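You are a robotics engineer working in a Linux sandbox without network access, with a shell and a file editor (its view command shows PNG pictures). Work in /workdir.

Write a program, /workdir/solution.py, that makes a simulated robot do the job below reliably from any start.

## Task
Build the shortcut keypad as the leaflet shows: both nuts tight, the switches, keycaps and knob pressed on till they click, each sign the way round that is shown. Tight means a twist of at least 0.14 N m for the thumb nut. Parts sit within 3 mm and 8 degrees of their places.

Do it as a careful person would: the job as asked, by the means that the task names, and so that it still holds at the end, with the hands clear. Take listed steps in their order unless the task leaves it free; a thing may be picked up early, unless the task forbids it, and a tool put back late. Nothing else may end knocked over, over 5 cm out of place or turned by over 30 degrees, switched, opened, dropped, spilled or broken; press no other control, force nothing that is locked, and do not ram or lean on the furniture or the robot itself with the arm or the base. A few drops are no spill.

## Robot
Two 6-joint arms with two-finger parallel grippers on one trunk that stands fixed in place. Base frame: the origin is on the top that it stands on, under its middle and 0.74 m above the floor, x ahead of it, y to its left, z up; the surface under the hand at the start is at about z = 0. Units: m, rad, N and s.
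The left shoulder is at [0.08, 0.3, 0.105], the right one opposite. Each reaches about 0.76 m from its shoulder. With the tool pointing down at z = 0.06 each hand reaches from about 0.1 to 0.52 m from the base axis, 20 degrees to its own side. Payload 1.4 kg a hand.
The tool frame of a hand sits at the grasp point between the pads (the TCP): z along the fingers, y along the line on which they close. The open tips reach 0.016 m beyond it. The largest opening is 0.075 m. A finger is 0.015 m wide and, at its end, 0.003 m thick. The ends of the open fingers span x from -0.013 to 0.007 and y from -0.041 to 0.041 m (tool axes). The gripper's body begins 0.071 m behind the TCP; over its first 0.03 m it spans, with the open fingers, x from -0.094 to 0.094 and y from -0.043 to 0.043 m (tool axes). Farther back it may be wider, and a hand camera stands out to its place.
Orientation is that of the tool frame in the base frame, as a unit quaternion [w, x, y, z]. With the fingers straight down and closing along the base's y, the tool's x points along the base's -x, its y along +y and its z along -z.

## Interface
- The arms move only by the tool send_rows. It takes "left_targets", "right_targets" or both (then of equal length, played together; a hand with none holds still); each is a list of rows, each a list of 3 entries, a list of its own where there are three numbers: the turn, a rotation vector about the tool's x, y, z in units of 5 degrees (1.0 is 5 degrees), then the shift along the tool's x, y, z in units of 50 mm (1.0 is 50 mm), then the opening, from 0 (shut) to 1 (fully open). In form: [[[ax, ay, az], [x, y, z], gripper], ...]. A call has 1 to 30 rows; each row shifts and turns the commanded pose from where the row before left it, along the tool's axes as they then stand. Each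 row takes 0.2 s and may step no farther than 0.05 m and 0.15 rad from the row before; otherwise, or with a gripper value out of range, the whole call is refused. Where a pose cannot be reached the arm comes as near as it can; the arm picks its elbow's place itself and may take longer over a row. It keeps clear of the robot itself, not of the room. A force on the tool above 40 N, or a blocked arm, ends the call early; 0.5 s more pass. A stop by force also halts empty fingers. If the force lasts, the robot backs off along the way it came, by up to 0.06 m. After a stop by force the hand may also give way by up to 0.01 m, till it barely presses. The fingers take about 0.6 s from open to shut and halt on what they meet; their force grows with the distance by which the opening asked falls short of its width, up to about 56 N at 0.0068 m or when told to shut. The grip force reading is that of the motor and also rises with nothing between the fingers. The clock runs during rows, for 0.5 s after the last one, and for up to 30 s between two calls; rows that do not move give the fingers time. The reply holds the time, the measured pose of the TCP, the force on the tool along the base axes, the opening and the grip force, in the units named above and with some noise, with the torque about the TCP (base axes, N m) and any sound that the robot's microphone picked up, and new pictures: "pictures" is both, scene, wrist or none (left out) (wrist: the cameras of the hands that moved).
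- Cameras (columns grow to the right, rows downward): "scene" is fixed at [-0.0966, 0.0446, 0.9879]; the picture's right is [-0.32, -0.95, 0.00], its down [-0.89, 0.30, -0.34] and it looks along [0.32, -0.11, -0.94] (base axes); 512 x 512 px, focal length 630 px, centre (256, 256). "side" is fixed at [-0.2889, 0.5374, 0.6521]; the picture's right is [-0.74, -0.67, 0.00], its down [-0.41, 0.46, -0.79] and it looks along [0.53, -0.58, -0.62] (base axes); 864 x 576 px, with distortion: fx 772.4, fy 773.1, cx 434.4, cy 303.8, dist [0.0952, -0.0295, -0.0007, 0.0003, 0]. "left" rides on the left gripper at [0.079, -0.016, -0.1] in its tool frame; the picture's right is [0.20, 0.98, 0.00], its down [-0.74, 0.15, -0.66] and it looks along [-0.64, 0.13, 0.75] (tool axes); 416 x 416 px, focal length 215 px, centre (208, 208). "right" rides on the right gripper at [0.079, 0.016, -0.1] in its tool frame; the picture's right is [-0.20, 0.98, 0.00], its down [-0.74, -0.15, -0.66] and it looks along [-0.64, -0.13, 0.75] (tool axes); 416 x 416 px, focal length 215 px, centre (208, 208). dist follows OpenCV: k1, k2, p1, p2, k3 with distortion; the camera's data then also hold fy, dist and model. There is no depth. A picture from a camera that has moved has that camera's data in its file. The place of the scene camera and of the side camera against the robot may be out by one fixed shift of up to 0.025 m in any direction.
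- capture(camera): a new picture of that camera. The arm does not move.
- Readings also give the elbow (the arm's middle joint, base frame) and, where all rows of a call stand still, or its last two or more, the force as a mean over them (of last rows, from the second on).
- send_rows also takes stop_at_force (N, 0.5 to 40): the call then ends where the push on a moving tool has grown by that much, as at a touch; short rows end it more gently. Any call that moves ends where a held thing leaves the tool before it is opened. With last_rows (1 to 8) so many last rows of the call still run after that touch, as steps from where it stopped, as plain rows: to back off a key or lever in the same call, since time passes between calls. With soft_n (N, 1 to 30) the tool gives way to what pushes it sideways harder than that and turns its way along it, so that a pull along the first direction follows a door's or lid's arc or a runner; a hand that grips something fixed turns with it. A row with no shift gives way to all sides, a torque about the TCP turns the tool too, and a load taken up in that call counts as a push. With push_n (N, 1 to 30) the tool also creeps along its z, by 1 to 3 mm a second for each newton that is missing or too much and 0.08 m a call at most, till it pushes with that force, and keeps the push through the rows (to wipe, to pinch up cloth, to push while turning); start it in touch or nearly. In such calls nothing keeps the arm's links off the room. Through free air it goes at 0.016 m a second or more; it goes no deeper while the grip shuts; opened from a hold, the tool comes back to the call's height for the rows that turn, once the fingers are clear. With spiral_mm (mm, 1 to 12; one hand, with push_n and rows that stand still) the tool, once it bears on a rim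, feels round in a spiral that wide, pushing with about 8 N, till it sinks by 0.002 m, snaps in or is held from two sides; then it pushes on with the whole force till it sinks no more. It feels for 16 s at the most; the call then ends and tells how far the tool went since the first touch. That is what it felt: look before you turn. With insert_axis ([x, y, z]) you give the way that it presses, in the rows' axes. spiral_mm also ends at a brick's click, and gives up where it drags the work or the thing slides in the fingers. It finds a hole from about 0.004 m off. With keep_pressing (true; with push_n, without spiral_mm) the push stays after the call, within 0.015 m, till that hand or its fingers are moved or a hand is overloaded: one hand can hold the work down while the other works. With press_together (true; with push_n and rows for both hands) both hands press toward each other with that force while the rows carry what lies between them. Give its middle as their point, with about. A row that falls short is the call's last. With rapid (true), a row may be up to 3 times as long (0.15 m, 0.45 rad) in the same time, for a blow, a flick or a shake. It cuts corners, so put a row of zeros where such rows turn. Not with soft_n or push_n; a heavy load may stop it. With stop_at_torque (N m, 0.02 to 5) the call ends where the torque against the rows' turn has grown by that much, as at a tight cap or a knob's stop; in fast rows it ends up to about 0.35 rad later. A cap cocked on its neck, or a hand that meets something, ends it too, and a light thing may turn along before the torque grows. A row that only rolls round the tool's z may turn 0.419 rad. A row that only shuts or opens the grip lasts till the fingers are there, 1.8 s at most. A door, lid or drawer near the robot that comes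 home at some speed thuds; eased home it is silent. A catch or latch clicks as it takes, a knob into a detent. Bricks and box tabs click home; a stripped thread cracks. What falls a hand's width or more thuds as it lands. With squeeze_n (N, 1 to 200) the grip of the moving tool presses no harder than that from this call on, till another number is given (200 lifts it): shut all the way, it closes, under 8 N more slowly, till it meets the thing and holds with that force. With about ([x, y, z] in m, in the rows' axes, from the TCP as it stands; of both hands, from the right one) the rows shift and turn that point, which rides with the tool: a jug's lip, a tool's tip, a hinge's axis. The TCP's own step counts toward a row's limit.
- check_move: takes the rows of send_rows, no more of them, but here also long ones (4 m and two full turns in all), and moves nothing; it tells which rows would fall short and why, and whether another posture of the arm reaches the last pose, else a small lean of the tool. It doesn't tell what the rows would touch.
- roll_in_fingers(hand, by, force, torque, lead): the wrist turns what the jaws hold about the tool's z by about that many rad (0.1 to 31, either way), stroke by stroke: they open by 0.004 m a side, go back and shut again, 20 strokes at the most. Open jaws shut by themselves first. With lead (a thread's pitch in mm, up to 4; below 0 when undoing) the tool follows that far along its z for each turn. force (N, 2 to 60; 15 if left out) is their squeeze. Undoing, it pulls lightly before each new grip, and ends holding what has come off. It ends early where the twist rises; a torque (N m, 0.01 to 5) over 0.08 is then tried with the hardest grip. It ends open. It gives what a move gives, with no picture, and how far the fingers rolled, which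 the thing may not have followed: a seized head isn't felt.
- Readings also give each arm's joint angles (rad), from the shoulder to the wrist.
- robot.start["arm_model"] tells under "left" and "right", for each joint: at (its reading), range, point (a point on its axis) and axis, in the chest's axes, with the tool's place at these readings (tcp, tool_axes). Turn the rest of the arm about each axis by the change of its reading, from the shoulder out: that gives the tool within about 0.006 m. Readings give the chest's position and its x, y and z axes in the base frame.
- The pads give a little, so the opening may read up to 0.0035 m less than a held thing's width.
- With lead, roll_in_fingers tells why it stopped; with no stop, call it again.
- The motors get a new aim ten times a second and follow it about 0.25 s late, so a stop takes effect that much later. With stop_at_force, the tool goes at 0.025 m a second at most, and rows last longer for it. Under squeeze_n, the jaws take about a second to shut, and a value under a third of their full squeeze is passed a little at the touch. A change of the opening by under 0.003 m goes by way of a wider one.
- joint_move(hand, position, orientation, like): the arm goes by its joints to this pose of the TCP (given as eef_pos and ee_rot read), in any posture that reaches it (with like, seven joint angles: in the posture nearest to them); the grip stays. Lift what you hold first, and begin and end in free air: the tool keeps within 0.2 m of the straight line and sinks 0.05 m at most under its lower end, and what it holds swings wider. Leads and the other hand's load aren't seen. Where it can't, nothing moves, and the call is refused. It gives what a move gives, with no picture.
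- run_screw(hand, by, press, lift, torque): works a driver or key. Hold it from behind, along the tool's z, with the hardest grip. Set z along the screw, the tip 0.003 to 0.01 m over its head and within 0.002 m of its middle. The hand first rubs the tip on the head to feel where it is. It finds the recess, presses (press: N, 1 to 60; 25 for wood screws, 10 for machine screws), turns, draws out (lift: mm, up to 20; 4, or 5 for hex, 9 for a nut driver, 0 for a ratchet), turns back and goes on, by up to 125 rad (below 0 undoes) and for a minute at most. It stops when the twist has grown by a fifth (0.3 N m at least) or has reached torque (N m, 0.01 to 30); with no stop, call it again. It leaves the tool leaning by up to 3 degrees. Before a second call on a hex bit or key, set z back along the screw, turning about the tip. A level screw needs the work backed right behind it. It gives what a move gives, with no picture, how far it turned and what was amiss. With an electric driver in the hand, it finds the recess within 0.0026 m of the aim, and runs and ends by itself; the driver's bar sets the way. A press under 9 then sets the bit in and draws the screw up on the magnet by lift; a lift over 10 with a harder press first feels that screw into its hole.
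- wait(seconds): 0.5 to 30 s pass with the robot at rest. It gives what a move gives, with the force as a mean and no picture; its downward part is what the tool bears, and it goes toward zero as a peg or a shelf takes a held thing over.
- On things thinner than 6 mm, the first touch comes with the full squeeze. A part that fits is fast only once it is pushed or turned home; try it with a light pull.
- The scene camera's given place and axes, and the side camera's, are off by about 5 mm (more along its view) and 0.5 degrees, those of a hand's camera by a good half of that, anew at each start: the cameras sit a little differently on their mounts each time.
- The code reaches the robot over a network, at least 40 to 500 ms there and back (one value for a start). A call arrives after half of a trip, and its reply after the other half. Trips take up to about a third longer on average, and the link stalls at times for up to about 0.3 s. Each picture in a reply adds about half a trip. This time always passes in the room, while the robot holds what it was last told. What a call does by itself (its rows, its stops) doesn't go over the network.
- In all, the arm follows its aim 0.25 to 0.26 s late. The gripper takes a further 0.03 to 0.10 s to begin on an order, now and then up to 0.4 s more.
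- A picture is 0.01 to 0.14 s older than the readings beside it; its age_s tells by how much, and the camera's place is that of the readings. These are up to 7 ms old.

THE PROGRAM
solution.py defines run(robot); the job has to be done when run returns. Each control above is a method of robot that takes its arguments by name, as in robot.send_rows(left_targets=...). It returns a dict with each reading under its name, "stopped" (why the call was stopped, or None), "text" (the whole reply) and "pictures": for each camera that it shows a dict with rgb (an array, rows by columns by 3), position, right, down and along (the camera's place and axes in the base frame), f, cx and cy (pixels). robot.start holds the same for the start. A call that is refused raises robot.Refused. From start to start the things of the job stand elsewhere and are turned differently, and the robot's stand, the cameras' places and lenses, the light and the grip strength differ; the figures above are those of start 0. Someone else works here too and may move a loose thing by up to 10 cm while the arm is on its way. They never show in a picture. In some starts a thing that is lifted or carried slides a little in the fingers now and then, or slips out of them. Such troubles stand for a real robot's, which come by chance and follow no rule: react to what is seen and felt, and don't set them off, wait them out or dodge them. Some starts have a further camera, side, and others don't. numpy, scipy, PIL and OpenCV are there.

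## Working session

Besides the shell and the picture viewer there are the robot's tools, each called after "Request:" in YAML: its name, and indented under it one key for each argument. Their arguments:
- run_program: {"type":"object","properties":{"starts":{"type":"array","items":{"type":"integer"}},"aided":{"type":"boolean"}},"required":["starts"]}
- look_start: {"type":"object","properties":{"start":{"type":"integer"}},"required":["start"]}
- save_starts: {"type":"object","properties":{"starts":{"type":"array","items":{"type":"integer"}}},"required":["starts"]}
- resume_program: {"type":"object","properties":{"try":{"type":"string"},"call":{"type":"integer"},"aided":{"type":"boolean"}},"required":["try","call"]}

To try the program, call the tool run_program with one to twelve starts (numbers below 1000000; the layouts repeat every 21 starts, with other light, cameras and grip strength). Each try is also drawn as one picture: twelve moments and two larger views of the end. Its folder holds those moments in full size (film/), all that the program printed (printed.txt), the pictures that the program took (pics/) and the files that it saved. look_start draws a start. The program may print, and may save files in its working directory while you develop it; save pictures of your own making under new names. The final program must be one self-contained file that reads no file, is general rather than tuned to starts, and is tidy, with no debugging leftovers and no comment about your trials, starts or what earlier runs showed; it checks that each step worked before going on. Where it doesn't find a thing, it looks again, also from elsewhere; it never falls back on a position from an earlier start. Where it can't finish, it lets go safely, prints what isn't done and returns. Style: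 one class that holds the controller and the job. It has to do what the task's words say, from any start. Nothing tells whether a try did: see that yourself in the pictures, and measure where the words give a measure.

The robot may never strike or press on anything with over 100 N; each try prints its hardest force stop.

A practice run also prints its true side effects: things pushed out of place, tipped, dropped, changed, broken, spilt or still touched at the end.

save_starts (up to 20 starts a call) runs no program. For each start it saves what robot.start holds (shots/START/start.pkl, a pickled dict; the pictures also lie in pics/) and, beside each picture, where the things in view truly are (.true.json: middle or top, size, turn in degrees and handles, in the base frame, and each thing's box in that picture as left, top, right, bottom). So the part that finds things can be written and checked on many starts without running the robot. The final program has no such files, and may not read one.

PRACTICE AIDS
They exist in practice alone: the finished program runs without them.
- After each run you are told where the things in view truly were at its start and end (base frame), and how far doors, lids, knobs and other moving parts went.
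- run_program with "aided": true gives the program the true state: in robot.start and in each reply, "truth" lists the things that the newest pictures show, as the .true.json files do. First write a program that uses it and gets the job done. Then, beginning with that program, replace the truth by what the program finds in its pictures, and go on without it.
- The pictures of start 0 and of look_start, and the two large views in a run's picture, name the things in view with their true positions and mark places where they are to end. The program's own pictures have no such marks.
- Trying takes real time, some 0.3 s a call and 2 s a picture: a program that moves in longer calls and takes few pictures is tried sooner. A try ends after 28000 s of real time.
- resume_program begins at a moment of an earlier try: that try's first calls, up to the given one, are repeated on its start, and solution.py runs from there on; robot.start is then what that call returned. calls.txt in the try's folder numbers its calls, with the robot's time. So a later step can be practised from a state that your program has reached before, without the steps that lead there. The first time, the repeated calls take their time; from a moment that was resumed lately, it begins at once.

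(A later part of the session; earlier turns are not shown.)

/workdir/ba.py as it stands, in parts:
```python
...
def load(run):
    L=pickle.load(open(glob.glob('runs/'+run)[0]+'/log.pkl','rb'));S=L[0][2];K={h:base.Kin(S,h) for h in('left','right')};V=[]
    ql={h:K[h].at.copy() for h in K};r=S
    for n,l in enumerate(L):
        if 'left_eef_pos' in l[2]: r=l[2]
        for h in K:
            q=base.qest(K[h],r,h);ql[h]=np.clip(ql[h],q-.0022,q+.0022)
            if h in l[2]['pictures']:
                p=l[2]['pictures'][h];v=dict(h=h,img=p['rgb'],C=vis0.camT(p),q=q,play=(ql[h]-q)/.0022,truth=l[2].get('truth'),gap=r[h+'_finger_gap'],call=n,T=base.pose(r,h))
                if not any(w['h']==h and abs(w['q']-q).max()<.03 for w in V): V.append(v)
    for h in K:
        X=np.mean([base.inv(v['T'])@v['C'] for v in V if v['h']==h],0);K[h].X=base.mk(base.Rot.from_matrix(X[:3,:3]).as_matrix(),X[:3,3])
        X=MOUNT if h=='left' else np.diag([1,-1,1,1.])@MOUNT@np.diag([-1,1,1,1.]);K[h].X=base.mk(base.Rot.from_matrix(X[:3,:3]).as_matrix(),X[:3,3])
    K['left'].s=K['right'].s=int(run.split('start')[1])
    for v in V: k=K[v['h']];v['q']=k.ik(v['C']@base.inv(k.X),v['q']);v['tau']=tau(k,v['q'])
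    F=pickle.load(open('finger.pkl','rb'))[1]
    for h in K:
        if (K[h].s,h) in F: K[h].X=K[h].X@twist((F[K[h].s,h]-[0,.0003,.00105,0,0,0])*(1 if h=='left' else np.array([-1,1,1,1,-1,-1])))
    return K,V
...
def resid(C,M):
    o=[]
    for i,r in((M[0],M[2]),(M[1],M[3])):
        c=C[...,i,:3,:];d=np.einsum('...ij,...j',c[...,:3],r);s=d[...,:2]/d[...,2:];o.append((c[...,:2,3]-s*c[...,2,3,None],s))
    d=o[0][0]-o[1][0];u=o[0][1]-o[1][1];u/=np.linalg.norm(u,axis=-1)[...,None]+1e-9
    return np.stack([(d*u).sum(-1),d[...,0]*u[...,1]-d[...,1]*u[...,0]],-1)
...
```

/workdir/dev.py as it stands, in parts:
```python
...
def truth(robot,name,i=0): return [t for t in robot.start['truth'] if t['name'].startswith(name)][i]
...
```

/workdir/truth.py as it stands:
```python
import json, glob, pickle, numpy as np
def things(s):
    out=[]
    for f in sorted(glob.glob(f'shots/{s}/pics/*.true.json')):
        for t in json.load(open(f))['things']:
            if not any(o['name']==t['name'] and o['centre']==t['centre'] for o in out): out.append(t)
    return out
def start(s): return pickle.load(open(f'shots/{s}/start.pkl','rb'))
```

```bash
mkdir -p /workdir/src; cd /workdir; cat > src/00_head.py <<'EOF'
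"""Builds the shortcut keypad with two soft arms and their hand cameras.

Lengths are in m and angles in rad, except in the tables of shapes, which are in mm.
A pose is a 4 x 4 matrix.  The keypad's frame lies on the table midway between its studs,
with x toward the knob and y away from the wooden strip.
"""
import itertools
import re
from types import SimpleNamespace as Record

import cv2
import numpy as np
from numpy.linalg import inv, norm
from scipy.ndimage import maximum_filter
from scipy.optimize import linear_sum_assignment
from scipy.spatial.transform import Rotation

MM = 1e-3
DEG = np.pi / 180
JOINTS = [0, 1, 3, 4, 5, 6]
FULL_GAP = 0.075
DOWN = np.diag([-1.0, 1.0, -1.0, 1.0])

# Friction: how far a joint trails its aim while it moves, and how far it may at rest.
SLIDE = np.array([3.5, 7, 4.5, 5, 5, 5]) * 1e-3
STICK = np.array([8, 18, 10, 13, 13, 13]) * 1e-3
BACKLASH = np.array([2.2, 0, 0, 0, 0, 0]) * 1e-3
LINK_MASSES = np.array([0, 1.3, 1.2, 0.4, 0.4, 0.7])

# Errors of an arm, usual value and spread.  The rows: joint offsets, sag per N m of gravity,
# twist of the arm's foot, twist of the camera's mount.
USUAL_ERRORS = np.array([[0, 0, 20, 0, 0, 0], [0, 1.5, 0, 26, 37, 0],
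                         [0, 0, 0, 0, -16, 0], [0, 0, 0, 0, 0, 0]]) * 1e-3
ERROR_SPREAD = np.array([[30, 20, 20, 40, 30, 35], [0, 1, 1.5, 4, 10, 0],
                         [2, 2, 2, 5, 6, 0], [0.4, 0.4, 0.4, 3, 3, 3]]) * 1e-3

# Joint angles of the views over the table; the same angles give the mirrored pose on the right.
SURVEY = [[-0.9, -0.4, 1.9, 1.4, 1.8, -1.7], [-0.1, -0.3, 1.9, 1.4, 1.9, -1.5],
          [0.9, 0.0, 1.8, 1.3, 2.0, -1.8], [1.1, -0.3, 1.9, 1.4, 1.7, -1.3],
          [0.9, 0.4, 1.2, 1.35, 1.6, 0.0], [0.6, -0.2, 1.9, 1.3, 1.3, 1.4],
          [0.5, -0.3, 2.0, 1.3, 1.1, 1.9], [0.3, -0.3, 2.0, 1.3, 1.3, 1.8],
          [-0.7, -0.3, 1.9, 1.0, 1.3, 1.8], [-0.9, 0.0, 1.8, 1.3, 1.1, 1.7],
          [-1.6, -0.3, 2.0, 1.3, 1.2, 1.5], [-1.3, -0.3, 1.8, 1.4, 1.3, 1.1]]
PARK = np.array([-0.9, -0.1, 1.7, 1.4, 1.57, 0.0])

# Outlines of the left hand's fingers as its camera sees them: x, outward from the pad, z.
FINGERS = np.array([[[13.1, 15.9, -47.7], [9.7, 6.2, -17.2], [5.2, 3.1, 15.2],
                     [5.2, 0.3, 15.2], [-8.3, -0.1, 11.6], [-41.0, 0.8, -36.6]],
                    [[12.8, 13.4, -48.1], [9.5, 4.6, -16.4], [5.8, 2.9, 14.8],
                     [5.8, 0.1, 14.8], [-7.2, 0.4, 15.3], [-41.9, -0.5, -36.1]]]) * MM
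# Cross sections of a finger from its tip up: z, least x, greatest x, thickness.
FINGER_SECTIONS = np.array([[15.2, -8, 5.5, 3], [-17, -29, 9.6, 5.5],
                            [-48, -46, 13, 15], [-68, -50, 16, 29]]) * MM
TIP = 15.2 * MM
EOF
cat > src/10_math.py <<'EOF'


def turn(vector):
    """Rotation matrices of rotation vectors."""
    vector = np.asarray(vector, float)
    angle = norm(vector, axis=-1)[..., None, None] + 1e-30
    skew = np.cross(np.eye(3), vector[..., None, :]) / angle
    return np.eye(3) + np.sin(angle) * skew + (1 - np.cos(angle)) * skew @ skew


def frame(rotation, position):
    """Poses of rotations and positions."""
    rotation, position = np.asarray(rotation, float), np.asarray(position, float)
    pose = np.zeros(np.broadcast_shapes(rotation.shape[:-2], position.shape[:-1]) + (4, 4))
    pose[..., :3, :3], pose[..., :3, 3], pose[..., 3, 3] = rotation, position, 1
    return pose


def twist(vector):
    """Poses of six numbers: a shift and a rotation vector."""
    vector = np.asarray(vector, float)
    return frame(turn(vector[..., 3:]), vector[..., :3])


def untwist(pose):
    return np.r_[pose[:3, 3], Rotation.from_matrix(pose[:3, :3]).as_rotvec()]


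def level(x=0.0, y=0.0, z=0.0, yaw=0.0):
    """Poses that are only shifted and turned about z."""
    return twist(np.stack(np.broadcast_arrays(x, y, z, 0, 0, yaw), -1))


def heading(pose):
    return np.arctan2(pose[..., 1, 0], pose[..., 0, 0])


def carry(pose, points):
    """The points of a frame, seen from outside it."""
    return points @ np.swapaxes(pose[..., :3, :3], -1, -2) + pose[..., None, :3, 3]


def unit(vectors):
    return vectors / (norm(vectors, axis=-1, keepdims=True) + 1e-12)


def edge_points(corners, counts):
    """Points spread along a line through the corners, each with the line's direction."""
    points = [a + np.outer((np.arange(n) + 1) / (n + 1), b - a)
              for a, b, n in zip(corners, corners[1:], counts)]
    return np.vstack(points), np.repeat(unit(np.diff(corners, axis=0)), counts, axis=0)
EOF
cat > src/20_arm.py <<'EOF'


class KeypadBuilder:
    """The controller of both arms, and the job."""

    def __init__(self, robot):
        self.robot = robot
        self.reply = robot.start
        self.arms = [self.make_arm('left', 1), self.make_arm('right', -1)]
        self.sounds = []
        self.views = []
        self.things = {}

    # ------------------------------------------------------------------ kinematics

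    def make_arm(self, name, side):
        start = self.robot.start
        model, picture = start['arm_model'][name], start['pictures'][name]
        chest = np.array([0, 0, start['chest position'][2]])
        home = np.array(model['at'])[JOINTS]
        tool_axes = Rotation.from_matrix(np.array(model['tool_axes']).T).as_matrix()
        camera_axes = np.c_[picture['right'], picture['down'], picture['along']]
        camera = frame(Rotation.from_matrix(camera_axes).as_matrix(), picture['position'])
        tcp = frame(tool_axes, model['tcp'] + chest)
        lens = np.array([[picture['f'], 0, picture['cx'] - 0.5],
                         [0, picture['f'], picture['cy'] - 0.5], [0, 0, 1]])
        return Record(name=name, side=side, home=home, limits=np.array(model['range'])[JOINTS],
                      points=np.array(model['point'])[JOINTS] + chest,
                      axes=unit(np.array(model['axis'])[JOINTS]), tcp=tcp, lens=lens,
                      mount=inv(tcp) @ camera, errors=USUAL_ERRORS.copy(), motor=home.copy(),
                      link=home.copy(), aim=home.copy(), opening=1.0, gap=FULL_GAP, held=None)

    @staticmethod
    def chain(arm, joints):
        """The tool's pose as the motors tell it, with each joint's axis and a point on it."""
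        spins = turn(arm.axes * (joints - arm.home)[..., None])
        steps = frame(spins, arm.points - (spins @ arm.points[..., None])[..., 0])
        poses = np.stack(list(itertools.accumulate(np.moveaxis(steps, -3, 0), np.matmul)), -3)
        axes = (poses[..., :3, :3] @ arm.axes[..., None])[..., 0]
        points = (poses[..., :3, :3] @ arm.points[..., None])[..., 0] + poses[..., :3, 3]
        return poses[..., 5, :, :] @ arm.tcp, axes, points

    def jacobian(self, arm, joints):
        tcp, axes, points = self.chain(arm, joints)
        shifts = np.cross(axes, tcp[..., None, :3, 3] - points)
        return np.swapaxes(np.concatenate([shifts, axes], -1), -1, -2)

    def tool(self, arm, joints=None, errors=None):
        """The tool's true pose: the joints are off, and they sag under the links' weight."""
        joints = arm.link if joints is None else joints
        offset, sag, foot, _ = np.moveaxis(arm.errors if errors is None else errors, -2, 0)
        tcp, axes, points = self.chain(arm, joints)
        middles = points.copy()
        middles[..., 1:3, :] = (points[..., 1:3, :] + points[..., 2:4, :]) / 2
        middles[..., 5, :] = (tcp @ [-0.04, 0, -0.12, 1])[..., :3]
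        beyond = np.triu(np.tile(LINK_MASSES, (6, 1)))
        levers = beyond @ middles - beyond.sum(1)[:, None] * points
        torques = (axes * np.cross(levers, [0, 0, -9.81])).sum(-1)
        return twist(foot) @ self.chain(arm, joints + offset + sag * torques)[0]

    def solve(self, arm, goal, margin=0.03):
        """The joints that truly put the tool at the goals, and which goals they reach."""
        wrist = goal @ [-0.044, 0, -0.166, 1]
        bearing = np.arctan2(wrist[..., 1] - arm.points[0, 1], wrist[..., 0] - arm.points[0, 0])
        roll = (np.arctan2(-goal[..., 0, 1], goal[..., 1, 1]) - bearing + np.pi) % (2 * np.pi) - np.pi
        joints = np.stack(np.broadcast_arrays(-bearing * arm.side, 0.3, 1.6, 1.2, 1.57, roll * arm.side), -1)
        for _ in range(12):
            pose = self.tool(arm, joints)
            skew = np.cross(pose[..., :3, :3], goal[..., :3, :3], axis=-2).sum(-1) / 2
            error = np.concatenate([(goal - pose)[..., :3, 3], skew], -1)
            if abs(error).max() < 1e-5:
                break
            jacobian = self.jacobian(arm, joints)
            flipped = np.swapaxes(jacobian, -1, -2)
            step = np.linalg.solve(flipped @ jacobian + 1e-6 * np.eye(6), flipped @ error[..., None])[..., 0]
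            joints = joints + step / np.maximum(1, abs(step).max(-1, keepdims=True) / 0.5)
        inside = (joints > arm.limits[:, 0] + margin) & (joints < arm.limits[:, 1] - margin)
        return joints, inside.all(-1) & (abs(error).max(-1) < 2e-4)

    # ------------------------------------------------------------------ motion

    def read_joints(self, arm):
        """The joint readings, made finer by the reading of the tool's pose."""
        joints = np.array(self.reply[arm.name + '_joint angles'])[JOINTS]
        w, x, y, z = self.reply[arm.name + '_ee_rot']
        pose = self.chain(arm, joints)[0]
        error = np.r_[self.reply[arm.name + '_eef_pos'] - pose[:3, 3],
                      (Rotation.from_quat([x, y, z, w]) * Rotation.from_matrix(pose[:3, :3].T)).as_rotvec()]
        weights = 1 / np.repeat([5e-5, 6e-4], 3)
        system = self.jacobian(arm, joints) * weights[:, None]
        return joints + np.linalg.solve(system.T @ system + np.eye(6) / 5e-4 ** 2, system.T @ (error * weights))

    def rows(self, arm, path):
        poses = self.chain(arm, np.vstack([arm.aim, path]))[0]
        steps = [untwist(step) for step in inv(poses[:-1]) @ poses[1:]]
        return [[(step[3:] / (5 * DEG)).tolist(), (step[:3] / 0.05).tolist(), arm.opening] for step in steps]

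    def send(self, arm, path, free=True, look=False, **options):
        """Plays joint aims, one a row.  In free air, a joint cannot trail by more than friction holds."""
        path = list(path) + [path[-1]] * look
        while len(path) > 30:
            self.send(arm, path[:24], free, **options)
            path = path[24:]
        self.reply = self.robot.send_rows(**{arm.name + '_targets': self.rows(arm, path)},
                                          pictures='wrist' if look else 'none', **options)
        self.sounds += re.findall('snap|click|pop|thud|crack', str(self.reply.get('heard', '')))
        motor = self.read_joints(arm)
        moved, lag = motor - arm.motor, path[-1] - motor
        if self.reply['stopped']:
            lag = 0 * lag
        elif free:
            slid = abs(moved) > 0.003 + 2 * BACKLASH
            lag = np.clip(lag, np.where(slid & (moved > 0), 0.3 * SLIDE, -STICK),
                          np.where(slid & (moved < 0), -0.3 * SLIDE, STICK))
        arm.motor, arm.aim = motor, motor + lag
        arm.link = np.clip(arm.link, motor - BACKLASH, motor + BACKLASH)
        arm.gap = self.reply[arm.name + '_finger_gap']
        return self.make_view(arm) if look else None

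    def glide(self, arm, joints, pace=1.0, **options):
        """Goes straight in joint space, aiming beyond the goal by what friction will take."""
        goal = joints + np.tanh((joints - arm.link) / 0.01) * (SLIDE + BACKLASH)
        poses = self.chain(arm, np.linspace(arm.aim, goal, 21))[0]
        steps = np.array([untwist(step) for step in inv(poses[:-1]) @ poses[1:]]) * 20
        count = max(norm(steps[:, :3], axis=1).max() / 0.04, norm(steps[:, 3:], axis=1).max() / 0.135)
        path = np.linspace(arm.aim, goal, int(count / pace) + 2)[1:]
        return self.send(arm, path, rapid=pace > 1, **options)

    def move(self, arm, pose, **options):
        return self.glide(arm, self.solve(arm, pose)[0], **options)

    def grip(self, arm, gap, **options):
        arm.opening = float(np.clip(gap / FULL_GAP, 0, 1))
        return self.send(arm, [arm.aim], free=False, **options)
EOF
cat > src/30_camera.py <<'EOF'

    # ------------------------------------------------------------------ pictures

    def make_view(self, arm):
        view = Record(arm=arm, image=np.asarray(self.reply['pictures'][arm.name]['rgb'], np.float32),
                      joints=arm.link.copy(), gap=arm.gap)
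        self.place_view(view)
        return view

    def place_view(self, view):
        """Works out where a picture was taken from, and which of its pixels the gripper leaves free."""
        arm = view.arm
        view.tool = self.tool(arm, view.joints)
        view.camera = view.tool @ twist(arm.errors[3]) @ arm.mount
        view.free = np.ones(view.image.shape[:2], np.uint8)
        view.free[int(0.69 * len(view.free)):] = 0
        for side, pair in itertools.product((-1, 1), zip(FINGER_SECTIONS, FINGER_SECTIONS[1:])):
            corners = [[x, side * (view.gap / 2 + y), z] for z, low, high, thick in pair
                       for x in (low - MM, high + MM) for y in (-0.6 * MM, thick + MM)]
            self.cover(view, carry(view.tool, np.array(corners) + [0, 0, MM]))

    @staticmethod
    def project(view, points):
        seen = carry(inv(view.camera), points) @ view.arm.lens.T
        return seen[..., :2] / np.maximum(seen[..., 2:], 1e-3)

    def cover(self, view, points):
        hull = cv2.convexHull(self.project(view, points).clip(-2000, 2000).astype(np.float32))
        cv2.fillConvexPoly(view.free, hull.round().astype(np.int32), 0)

    @staticmethod
    def flatten(view, plane, size, pixel):
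        """The picture as if seen from straight above a plane (rows along y), and each pixel's worth."""
        width, height = size
        to_plane = np.array([[pixel, 0, -pixel * (width - 1) / 2], [0, pixel, -pixel * (height - 1) / 2],
                             [0, 0, 0], [0, 0, 1]])
        to_camera = (inv(view.camera) @ plane @ to_plane)[:3]
        warp = view.arm.lens @ to_camera
        image = cv2.warpPerspective(view.image, warp, size, flags=cv2.WARP_INVERSE_MAP | cv2.INTER_CUBIC)
        free = cv2.warpPerspective(view.free, warp, size, flags=cv2.WARP_INVERSE_MAP | cv2.INTER_NEAREST)
        columns, rows = np.arange(width, dtype=np.float32), np.arange(height, dtype=np.float32)[:, None]
        x, y, z = (a * columns + b * rows + c for a, b, c in to_camera.astype(np.float32))
        distance = np.sqrt(x * x + y * y + z * z)
        above = (inv(plane) @ view.camera)[2, 3]
        return image, free * (z > 0) * (distance < 0.45) * np.float32(above * 0.25 ** 2) / distance ** 3

    def find_edges(self, view, points, tangents, reach):
        """For points of a model: how far off the best edge lies, along which normal, and how clear it is."""
        pixels = self.project(view, points)
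        along = unit(self.project(view, points + 1e-4 * tangents) - pixels)
        normals = np.c_[along[:, 1], -along[:, 0]]
        offsets = np.arange(-reach - 1, reach + 1.01, 0.25)
        grid = pixels[:, None] + normals[:, None] * offsets[:, None]
        profile = sum(cv2.remap(view.image, (grid + shift * along[:, None]).astype(np.float32), None,
                                cv2.INTER_CUBIC) for shift in (-0.8, 0, 0.8)) / 3
        slope, offsets = norm(profile[:, 4:] - profile[:, :-4], axis=2), offsets[3:-3]
        before, middle, after = slope[:, :-2], slope[:, 1:-1], slope[:, 2:]
        merit = (middle >= before) * (middle > after) * np.sqrt(middle) * np.exp(-0.5 * (offsets / reach) ** 2)
        best = np.arange(len(points)), merit.argmax(1)
        fraction = (before - after)[best] / np.minimum((before - 2 * middle + after)[best], -1e-6) / 2
        weight = (merit[best] > 0) * middle[best] / (middle[best] + 10)
        return offsets[best[1]] + 0.25 * fraction.clip(-1, 1), normals, weight

    def track(self, views, shape, pose, spread, reaches):
        """Fits a shape's edges to the pictures.  The spread (mm and degrees, in the shape's frame) says how
        far the pose may be off.  Gives the pose, the share of edges that fit, and how many were in view."""
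        spread = np.asarray(spread) * np.repeat([MM, DEG], 3)
        change, fitting, count = np.zeros(6), 0.0, 0
        for reach in reaches:
            slopes, offsets, weights, now = [], [], [], pose @ twist(change * spread)
            for view in views:
                eye = (inv(now) @ view.camera)[:3, 3]
                pixels = self.project(view, carry(now, shape.points)).round().astype(int)
                inside = (pixels > 2).all(1) & (pixels < len(view.free) - 3).all(1)
                inside[inside] = view.free[pixels[inside, 1], pixels[inside, 0]]
                seen = inside & ((unit(eye - shape.points) * shape.facing).sum(1) > 0.15)
                if seen.sum() < 4:
                    continue
                offset, normals, weight = self.find_edges(
                    view, carry(now, shape.points[seen]), shape.tangents[seen] @ now[:3, :3].T, reach)
                nudged = pose @ twist((change + 1e-3 * np.eye(7, 6, -1)) * spread)
                moved = (self.project(view, carry(nudged, shape.points[seen])) * normals).sum(-1)
                slopes.append((moved[1:] - moved[0]).T / 1e-3)
                offsets.append(offset)
                weights.append(weight)
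            if not slopes:
                return pose, 0.0, 0
            slope, offset, weight = np.vstack(slopes), np.concatenate(offsets), np.concatenate(weights)
            step, scale = np.zeros(6), 0.25 * reach
            for _ in range(4):
                trust = weight / (scale ** 2 + (offset - slope @ step) ** 2)
                step = np.linalg.solve(slope.T @ (slope * trust[:, None]) + np.eye(6),
                                       slope.T @ (trust * offset) - change)
            change = change + step
            fitting, count = (weight * (abs(offset - slope @ step) < 0.7)).mean(), len(weight)
        return pose @ twist(change * spread), fitting, count

    # ------------------------------------------------------------------ calibration

    def calibrate_mount(self, arm):
        """Finds the camera's place on the hand from the open fingers, which all its pictures have in common."""
        views = [view for view in self.views if view.arm is arm]
        still = Record(arm=arm, image=np.median([view.image for view in views], 0), camera=arm.mount,
                       free=np.ones_like(views[0].free))
        edges = [edge_points((corners + [0, FULL_GAP / 2, 0]) * [1, side * arm.side, 1], [10, 8, 2, 3, 14])
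                 for side, corners in zip((-1, 1), FINGERS)]
        points, tangents = (np.vstack(part) for part in zip(*edges))
        seen = inv(arm.mount)
        shape = Record(points=carry(seen, points), tangents=tangents @ seen[:3, :3].T, facing=np.array([0, 0, -1]))
        pose, fitting, _ = self.track([still], shape, arm.mount, [1.5, 1.5, 4, 0.2, 0.2, 0.2],
                                      (10, 8, 6, 4, 3, 2, 1.5))
        arm.mount = arm.mount @ inv(pose) @ arm.mount
        return fitting

    def match_features(self):
        """Pairs of rays from two pictures that point at the same bit of the table or of what lies on it."""
        sift = cv2.SIFT_create(600, contrastThreshold=0.008)
        found, matches = [], []
        for view in self.views:
            middle = view.camera[:2, 3] + 0.1 * view.camera[:2, 2]
            image, worth = self.flatten(view, level(*middle), (560, 560), MM)
            grey = cv2.cvtColor(image, cv2.COLOR_RGB2GRAY).clip(0, 255).astype(np.uint8)
            mask = cv2.erode((worth > 0.2).astype(np.uint8), np.ones((15, 15)), borderValue=0)
            keys = list({key.pt: key for key in sift.detect(grey, mask) if key.size < 16}.values())
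            for key in keys:
                key.angle = 0
            keys, looks = sift.compute(grey, keys)
            if len(keys) > 2:
                places = middle + (np.array([key.pt for key in keys]) - 279.75) * MM
                rays = carry(inv(view.camera), np.c_[places, np.zeros(len(keys))])
                found.append((view, places, rays, np.sqrt(looks / looks.sum(1, keepdims=True))))
        for (a, (_, places, rays, looks)), (b, other) in itertools.combinations(enumerate(found), 2):
            unlike = np.sqrt(np.maximum(2 - 2 * looks @ other[3].T, 0))
            unlike[abs(places[:, None] - other[1]).max(2) > 0.06] = 0.75
            partner, (best, second) = unlike.argmin(1), np.partition(unlike, 1, axis=1).T[:2]
            mutual = unlike.argmin(0)[partner] == np.arange(len(partner))
            for i in np.flatnonzero(mutual & (best < 0.8 * second) & (best < 0.5)):
                matches.append(((a, b), (rays[i], other[2][partner[i]])))
        return [entry[0] for entry in found], *(np.array(part) for part in zip(*matches))

    def calibrate_arms(self):
        """Fits both arms' errors so that matched rays meet, the lowest of them on the table."""
        views, pairs, rays = self.match_features()
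        spread = np.array([ERROR_SPREAD] * 2)
        basis = np.diag(spread.ravel())[spread.ravel() > 0].reshape(-1, *spread.shape)
        state = np.zeros(len(basis))
        for scale in np.array([20, 16, 12, 8, 5, 3, 2, 1.5, 1, 1, 0.7, 0.7, 0.5, 0.5]) * MM:
            nudged = state + 1e-4 * np.eye(len(state) + 1, len(state), -1)
            errors = USUAL_ERRORS + np.tensordot(nudged, basis, 1)
            cameras = np.zeros((len(errors), len(views), 4, 4))
            for arm, own in zip(self.arms, np.moveaxis(errors[:, None], 2, 0)):
                index = [i for i, view in enumerate(views) if view.arm is arm]
                joints = np.array([views[i].joints for i in index])
                cameras[:, index] = self.tool(arm, joints, own) @ twist(own[..., 3, :]) @ arm.mount
            directions = np.einsum('...ij,...j', cameras[:, :, :3, :3][:, pairs], rays)
            slants, eyes = directions[..., :2] / directions[..., 2:], cameras[:, :, :3, 3][:, pairs]
            hits = eyes[..., :2] - slants * eyes[..., 2:]
            apart, parallax = hits[:, :, 0] - hits[:, :, 1], unit(slants[:, :, 0] - slants[:, :, 1])
            misses = np.stack([(apart * parallax).sum(-1),
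                               apart[..., 0] * parallax[..., 1] - apart[..., 1] * parallax[..., 0]], -1)
            sunk, aside = misses[0].T
            height = -sunk / (norm(slants[0, :, 0] - slants[0, :, 1], axis=1) + 1e-9)
            meet = (abs(height - 0.01) < 0.025 + 5 * scale) / (1 + (aside / scale) ** 2) ** 2
            cells = np.unique((hits[0, :, 0] // 0.02).clip(-99, 99) @ [1000, 1], return_inverse=True)[1]
            meet = meet / (1 + np.bincount(cells, meet)[cells] / 15)
            low = meet / (1 + (sunk / (scale * np.where(sunk > 0, 4, 1))) ** 2) ** 2
            weight = np.c_[low, meet].ravel() / max(scale / 2, 0.5 * MM) ** 2
            slope = (misses[1:] - misses[0]).reshape(len(state), -1).T / 1e-4
            state = state - np.linalg.solve(slope.T @ (slope * weight[:, None]) + np.eye(len(state)),
                                            slope.T @ (weight * misses[0].ravel()) + state)
        for arm, own in zip(self.arms, USUAL_ERRORS + np.tensordot(state, basis, 1)):
            arm.errors = own
        return np.mean(abs(aside) < MM)

    def calibrate(self):
        fingers = [self.calibrate_mount(arm) for arm in self.arms]
        for view in self.views:
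            self.place_view(view)
        agreeing = self.calibrate_arms()
        for view in self.views:
            self.place_view(view)
        return fingers, agreeing

    def survey(self):
        for arm in self.arms:
            self.views.append(self.send(arm, [arm.aim], look=True))
            self.glide(arm, PARK)
        for arm in self.arms:
            for joints in SURVEY:
                self.views.append(self.glide(arm, np.array(joints), look=True))
            self.glide(arm, PARK)
EOF
cat > mk.sh <<'EOF'
#!/bin/sh
cd /workdir; cat src/*.py > kp.py; python3 -m pyflakes kp.py 2>/dev/null; python3 -c "import kp"
EOF
chmod +x mk.sh; ./mk.sh
cat > dv.py <<'EOF'
import os
for k in('OMP_NUM_THREADS','OPENBLAS_NUM_THREADS'): os.environ[k]='1'
import sys,pickle,glob,time; sys.path.insert(0,'/workdir')
from kp import *
import kp
cv2.setNumThreads(1)
np.set_printoptions(suppress=True,linewidth=220,precision=1)
class Tap:
    """logs every call"""
    def __init__(s,r): s.r=r;s.start=r.start;s.Refused=r.Refused;s.log=[('start',{},r.start)]
    def __getattr__(s,n):
        def f(**k):
            r=getattr(s.r,n)(**k);s.log.append((n,k,r));return r
        return f
def pack(v): return Record(**{**vars(v),'image':v.image.astype(np.uint8)})
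def save(b,name='state.pkl',**extra):
    d={k:v for k,v in vars(b).items() if k not in('robot','reply','views')};d['views']=[pack(v) for v in b.views];d.update(extra);pickle.dump(d,open(name,'wb'))
def restore(run,name='state.pkl',cls=None):
    b=object.__new__(cls or KeypadBuilder);vars(b).update(pickle.load(open(glob.glob('/workdir/runs/'+run)[0]+'/'+name,'rb')))
    for v in b.views+getattr(b,'close',[]): v.image=v.image.astype(np.float32)
    return b
EOF
cat > solution.py <<'EOF'
import sys; sys.path.insert(0,'/workdir')
from dv import *
import truth
def run(robot):
    r=Tap(robot);b=KeypadBuilder(r);s=int(os.getcwd().split('start')[-1]);close=[];rng=np.random.default_rng(s)
    T=[t for t in truth.things(s%21)]
    try:
        b.survey();t=time.time();c=b.calibrate();print(np.round(c[0],2).tolist(),round(c[1],2),'%.0fs'%(time.time()-t))
        W={}
        for l in r.log:
            for t in l[2].get('truth',[]): W[t['name'],tuple(t['centre'])]=t
        T=[t for t in W.values() if 'amplifier' not in t['name']];py=[t for t in T if 'plate' in t['name']][0]['centre'][1];b.T=T
        for a in b.arms:
            for t in T:
                x,y,z=t['centre'];d=np.array([x-.06,y-.3*a.side])
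                if y*a.side<-.02 or not .16<norm(d)<.44 or np.hypot(x,y)<.13 or y<py-.3: continue
                yaw=np.arctan2(d[1],d[0])+rng.choice([-1,1])*rng.uniform(.3 if x<.36 else .9,1.5);x=min(x,.42)
                P=level(x,y,np.array([.09,.07,.045 if z<.01 and 'board' not in t['name'] else .06]),yaw)@DOWN
                q,ok=b.solve(a,P)
                if not ok.all() or 'every row' not in r.check_move(**{a.name+'_targets':b.rows(a,np.vstack([np.linspace(a.aim,q[0],10),q]))})['text']: continue
                a.opening=.6;b.glide(a,q[0])
                for j in q[1:]: v=b.glide(a,j,look=True);v.truth=b.reply['truth'];v.of=t['name'];close.append(pack(v))
                b.glide(a,q[0])
            b.glide(a,PARK)
    finally:
        save(b,close=close);print([i for i,l in enumerate(r.log) if any('out of reach' in k for k in l[2]) or l[2].get('stopped')])
EOF
```

```text
(no output)
```

Request:
run_program:
  starts: [63]
  aided: true

```text
start 63: the program ran to its end; ended at 137 s after 72 calls; force stops 0; side effects: none; picture: runs/036_start63/film.png
truly, at the start (base frame, m): keypad base middle [0.202, -0.019, 0.019], turned -92.0 degrees; circuit board middle [0.297, -0.05, 0.019], turned -90.0 degrees; switch plate middle [0.371, -0.051, 0.012], turned -85.0 degrees; thumb nut middle [0.233, 0.14, 0.007], turned -83.0 degrees; thumb nut middle [0.014, 0.071, 0.007], turned 162.0 degrees; red key switch middle [0.007, 0.189, 0.008], turned -52.0 degrees; blue key switch middle [0.358, 0.239, 0.008], turned 14.0 degrees; yellow key switch middle [0.068, 0.091, 0.008], turned -13.0 degrees; green key switch middle [0.037, 0.137, 0.008], turned -5.0 degrees; brown key switch middle [0.084, 0.023, 0.008], turned -74.0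 degrees; teal keycap middle [0.093, -0.043, 0.006], turned 22.0 degrees; orange keycap middle [0.052, -0.096, 0.006], turned -179.0 degrees; purple keycap middle [0.203, -0.235, 0.006], turned 2.0 degrees; pink keycap middle [0.155, -0.318, 0.006], turned 169.0 degrees; cream keycap middle [0.202, -0.295, 0.006], turned 50.0 degrees; knurled knob middle [0.401, -0.263, 0.009], turned 60.0 degrees
truly, at the end (base frame, m): keypad base middle [0.202, -0.019, 0.019], turned -92.0 degrees; circuit board middle [0.297, -0.05, 0.019], turned -90.0 degrees; switch plate middle [0.371, -0.051, 0.012], turned -85.0 degrees; thumb nut middle [0.233, 0.14, 0.007], turned -83.0 degrees; thumb nut middle [0.014, 0.071, 0.007], turned 162.0 degrees; red key switch middle [0.007, 0.189, 0.008], turned -52.0 degrees; blue key switch middle [0.407, 0.313, 0.008], turned 14.0 degrees; yellow key switch middle [0.068, 0.091, 0.008], turned -13.0 degrees; green key switch middle [0.037, 0.137, 0.008], turned -5.0 degrees; brown key switch middle [0.084, 0.023, 0.008], turned -74.0 degrees; teal keycap middle [0.093, -0.043, 0.006], turned 22.0 degrees; orange keycap middle [0.052, -0.096, 0.006], turned -179.0 degrees; purple keycap middle [0.203, -0.235, 0.006], turned 2.0 degrees; pink keycap middle [0.155, -0.318, 0.006], turned 169.0 degrees; cream keycap middle [0.202, -0.295, 0.006], turned 50.0 degrees; knurled knob middle [0.401, -0.263, 0.009], turned 60.0 degrees
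[0.5099999904632568, 0.8799999952316284] 0.39 8s
[]
```

```bash
cd /workdir; ls; wc -l src/*.py; cat mk.sh; cat src/00_head.py src/10_math.py
```

```text
__pycache__
ba.py
base.py
cal0.pkl
calib0.py
ctl.py
dev.py
dv.py
e1.py
e2.py
finger.pkl
hard.pkl
kp.py
last.py
lg.py
lg2.py
meds.pkl
mk.sh
mont.py
o.txt
o1.txt
o2.txt
pics
runs
shots
solution.py
src
start0
t1.py
t10.py
t11.py
t12.py
t13.py
t14.py
t15.py
t16.py
t17.py
t18.py
t19.py
t2.py
t3.py
t4.py
t5.py
t6.py
t7.py
t8.py
t9.py
truth.py
view
views0.pkl
vis0.py
   54 src/00_head.py
   51 src/10_math.py
  134 src/20_arm.py
  191 src/30_camera.py
  430 total
#!/bin/sh
cd /workdir; cat src/*.py > kp.py; python3 -m pyflakes kp.py 2>/dev/null; python3 -c "import kp"
"""Builds the shortcut keypad with two soft arms and their hand cameras.

Lengths are in m and angles in rad, except in the tables of shapes, which are in mm.
A pose is a 4 x 4 matrix.  The keypad's frame lies on the table midway between its studs,
with x toward the knob and y away from the wooden strip.
"""
import itertools
import re
from types import SimpleNamespace as Record

import cv2
import numpy as np
from numpy.linalg import inv, norm
from scipy.ndimage import maximum_filter
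from scipy.optimize import linear_sum_assignment
from scipy.spatial.transform import Rotation

MM = 1e-3
DEG = np.pi / 180
JOINTS = [0, 1, 3, 4, 5, 6]
FULL_GAP = 0.075
DOWN = np.diag([-1.0, 1.0, -1.0, 1.0])

# Friction: how far a joint trails its aim while it moves, and how far it may at rest.
SLIDE = np.array([3.5, 7, 4.5, 5, 5, 5]) * 1e-3
STICK = np.array([8, 18, 10, 13, 13, 13]) * 1e-3
BACKLASH = np.array([2.2, 0, 0, 0, 0, 0]) * 1e-3
LINK_MASSES = np.array([0, 1.3, 1.2, 0.4, 0.4, 0.7])

# Errors of an arm, usual value and spread.  The rows: joint offsets, sag per N m of gravity,
# twist of the arm's foot, twist of the camera's mount.
USUAL_ERRORS = np.array([[0, 0, 20, 0, 0, 0], [0, 1.5, 0, 26, 37, 0],
                         [0, 0, 0, 0, -16, 0], [0, 0, 0, 0, 0, 0]]) * 1e-3
ERROR_SPREAD = np.array([[30, 20, 20, 40, 30, 35], [0, 1, 1.5, 4, 10, 0],
                         [2, 2, 2, 5, 6, 0], [0.4, 0.4, 0.4, 3, 3, 3]]) * 1e-3

# Joint angles of the views over the table; the same angles give the mirrored pose on the right.
SURVEY = [[-0.9, -0.4, 1.9, 1.4, 1.8, -1.7], [-0.1, -0.3, 1.9, 1.4, 1.9, -1.5],
          [0.9, 0.0, 1.8, 1.3, 2.0, -1.8], [1.1, -0.3, 1.9, 1.4, 1.7, -1.3],
          [0.9, 0.4, 1.2, 1.35, 1.6, 0.0], [0.6, -0.2, 1.9, 1.3, 1.3, 1.4],
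          [0.5, -0.3, 2.0, 1.3, 1.1, 1.9], [0.3, -0.3, 2.0, 1.3, 1.3, 1.8],
          [-0.7, -0.3, 1.9, 1.0, 1.3, 1.8], [-0.9, 0.0, 1.8, 1.3, 1.1, 1.7],
          [-1.6, -0.3, 2.0, 1.3, 1.2, 1.5], [-1.3, -0.3, 1.8, 1.4, 1.3, 1.1]]
PARK = np.array([-0.9, -0.1, 1.7, 1.4, 1.57, 0.0])

# Outlines of the left hand's fingers as its camera sees them: x, outward from the pad, z.
FINGERS = np.array([[[13.1, 15.9, -47.7], [9.7, 6.2, -17.2], [5.2, 3.1, 15.2],
                     [5.2, 0.3, 15.2], [-8.3, -0.1, 11.6], [-41.0, 0.8, -36.6]],
                    [[12.8, 13.4, -48.1], [9.5, 4.6, -16.4], [5.8, 2.9, 14.8],
                     [5.8, 0.1, 14.8], [-7.2, 0.4, 15.3], [-41.9, -0.5, -36.1]]]) * MM
# Cross sections of a finger from its tip up: z, least x, greatest x, thickness.
FINGER_SECTIONS = np.array([[15.2, -8, 5.5, 3], [-17, -29, 9.6, 5.5],
                            [-48, -46, 13, 15], [-68, -50, 16, 29]]) * MM
TIP = 15.2 * MM


def turn(vector):
    """Rotation matrices of rotation vectors."""
    vector = np.asarray(vector, float)
    angle = norm(vector, axis=-1)[..., None, None] + 1e-30
    skew = np.cross(np.eye(3), vector[..., None, :]) / angle
    return np.eye(3) + np.sin(angle) * skew + (1 - np.cos(angle)) * skew @ skew


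def frame(rotation, position):
    """Poses of rotations and positions."""
    rotation, position = np.asarray(rotation, float), np.asarray(position, float)
    pose = np.zeros(np.broadcast_shapes(rotation.shape[:-2], position.shape[:-1]) + (4, 4))
    pose[..., :3, :3], pose[..., :3, 3], pose[..., 3, 3] = rotation, position, 1
    return pose


def twist(vector):
    """Poses of six numbers: a shift and a rotation vector."""
    vector = np.asarray(vector, float)
    return frame(turn(vector[..., 3:]), vector[..., :3])


def untwist(pose):
    return np.r_[pose[:3, 3], Rotation.from_matrix(pose[:3, :3]).as_rotvec()]


def level(x=0.0, y=0.0, z=0.0, yaw=0.0):
    """Poses that are only shifted and turned about z."""
    return twist(np.stack(np.broadcast_arrays(x, y, z, 0, 0, yaw), -1))


def heading(pose):
    return np.arctan2(pose[..., 1, 0], pose[..., 0, 0])


def carry(pose, points):
    """The points of a frame, seen from outside it."""
    return points @ np.swapaxes(pose[..., :3, :3], -1, -2) + pose[..., None, :3, 3]


def unit(vectors):
    return vectors / (norm(vectors, axis=-1, keepdims=True) + 1e-12)


def edge_points(corners, counts):
    """Points spread along a line through the corners, each with the line's direction."""
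    points = [a + np.outer((np.arange(n) + 1) / (n + 1), b - a)
              for a, b, n in zip(corners, corners[1:], counts)]
    return np.vstack(points), np.repeat(unit(np.diff(corners, axis=0)), counts, axis=0)
```

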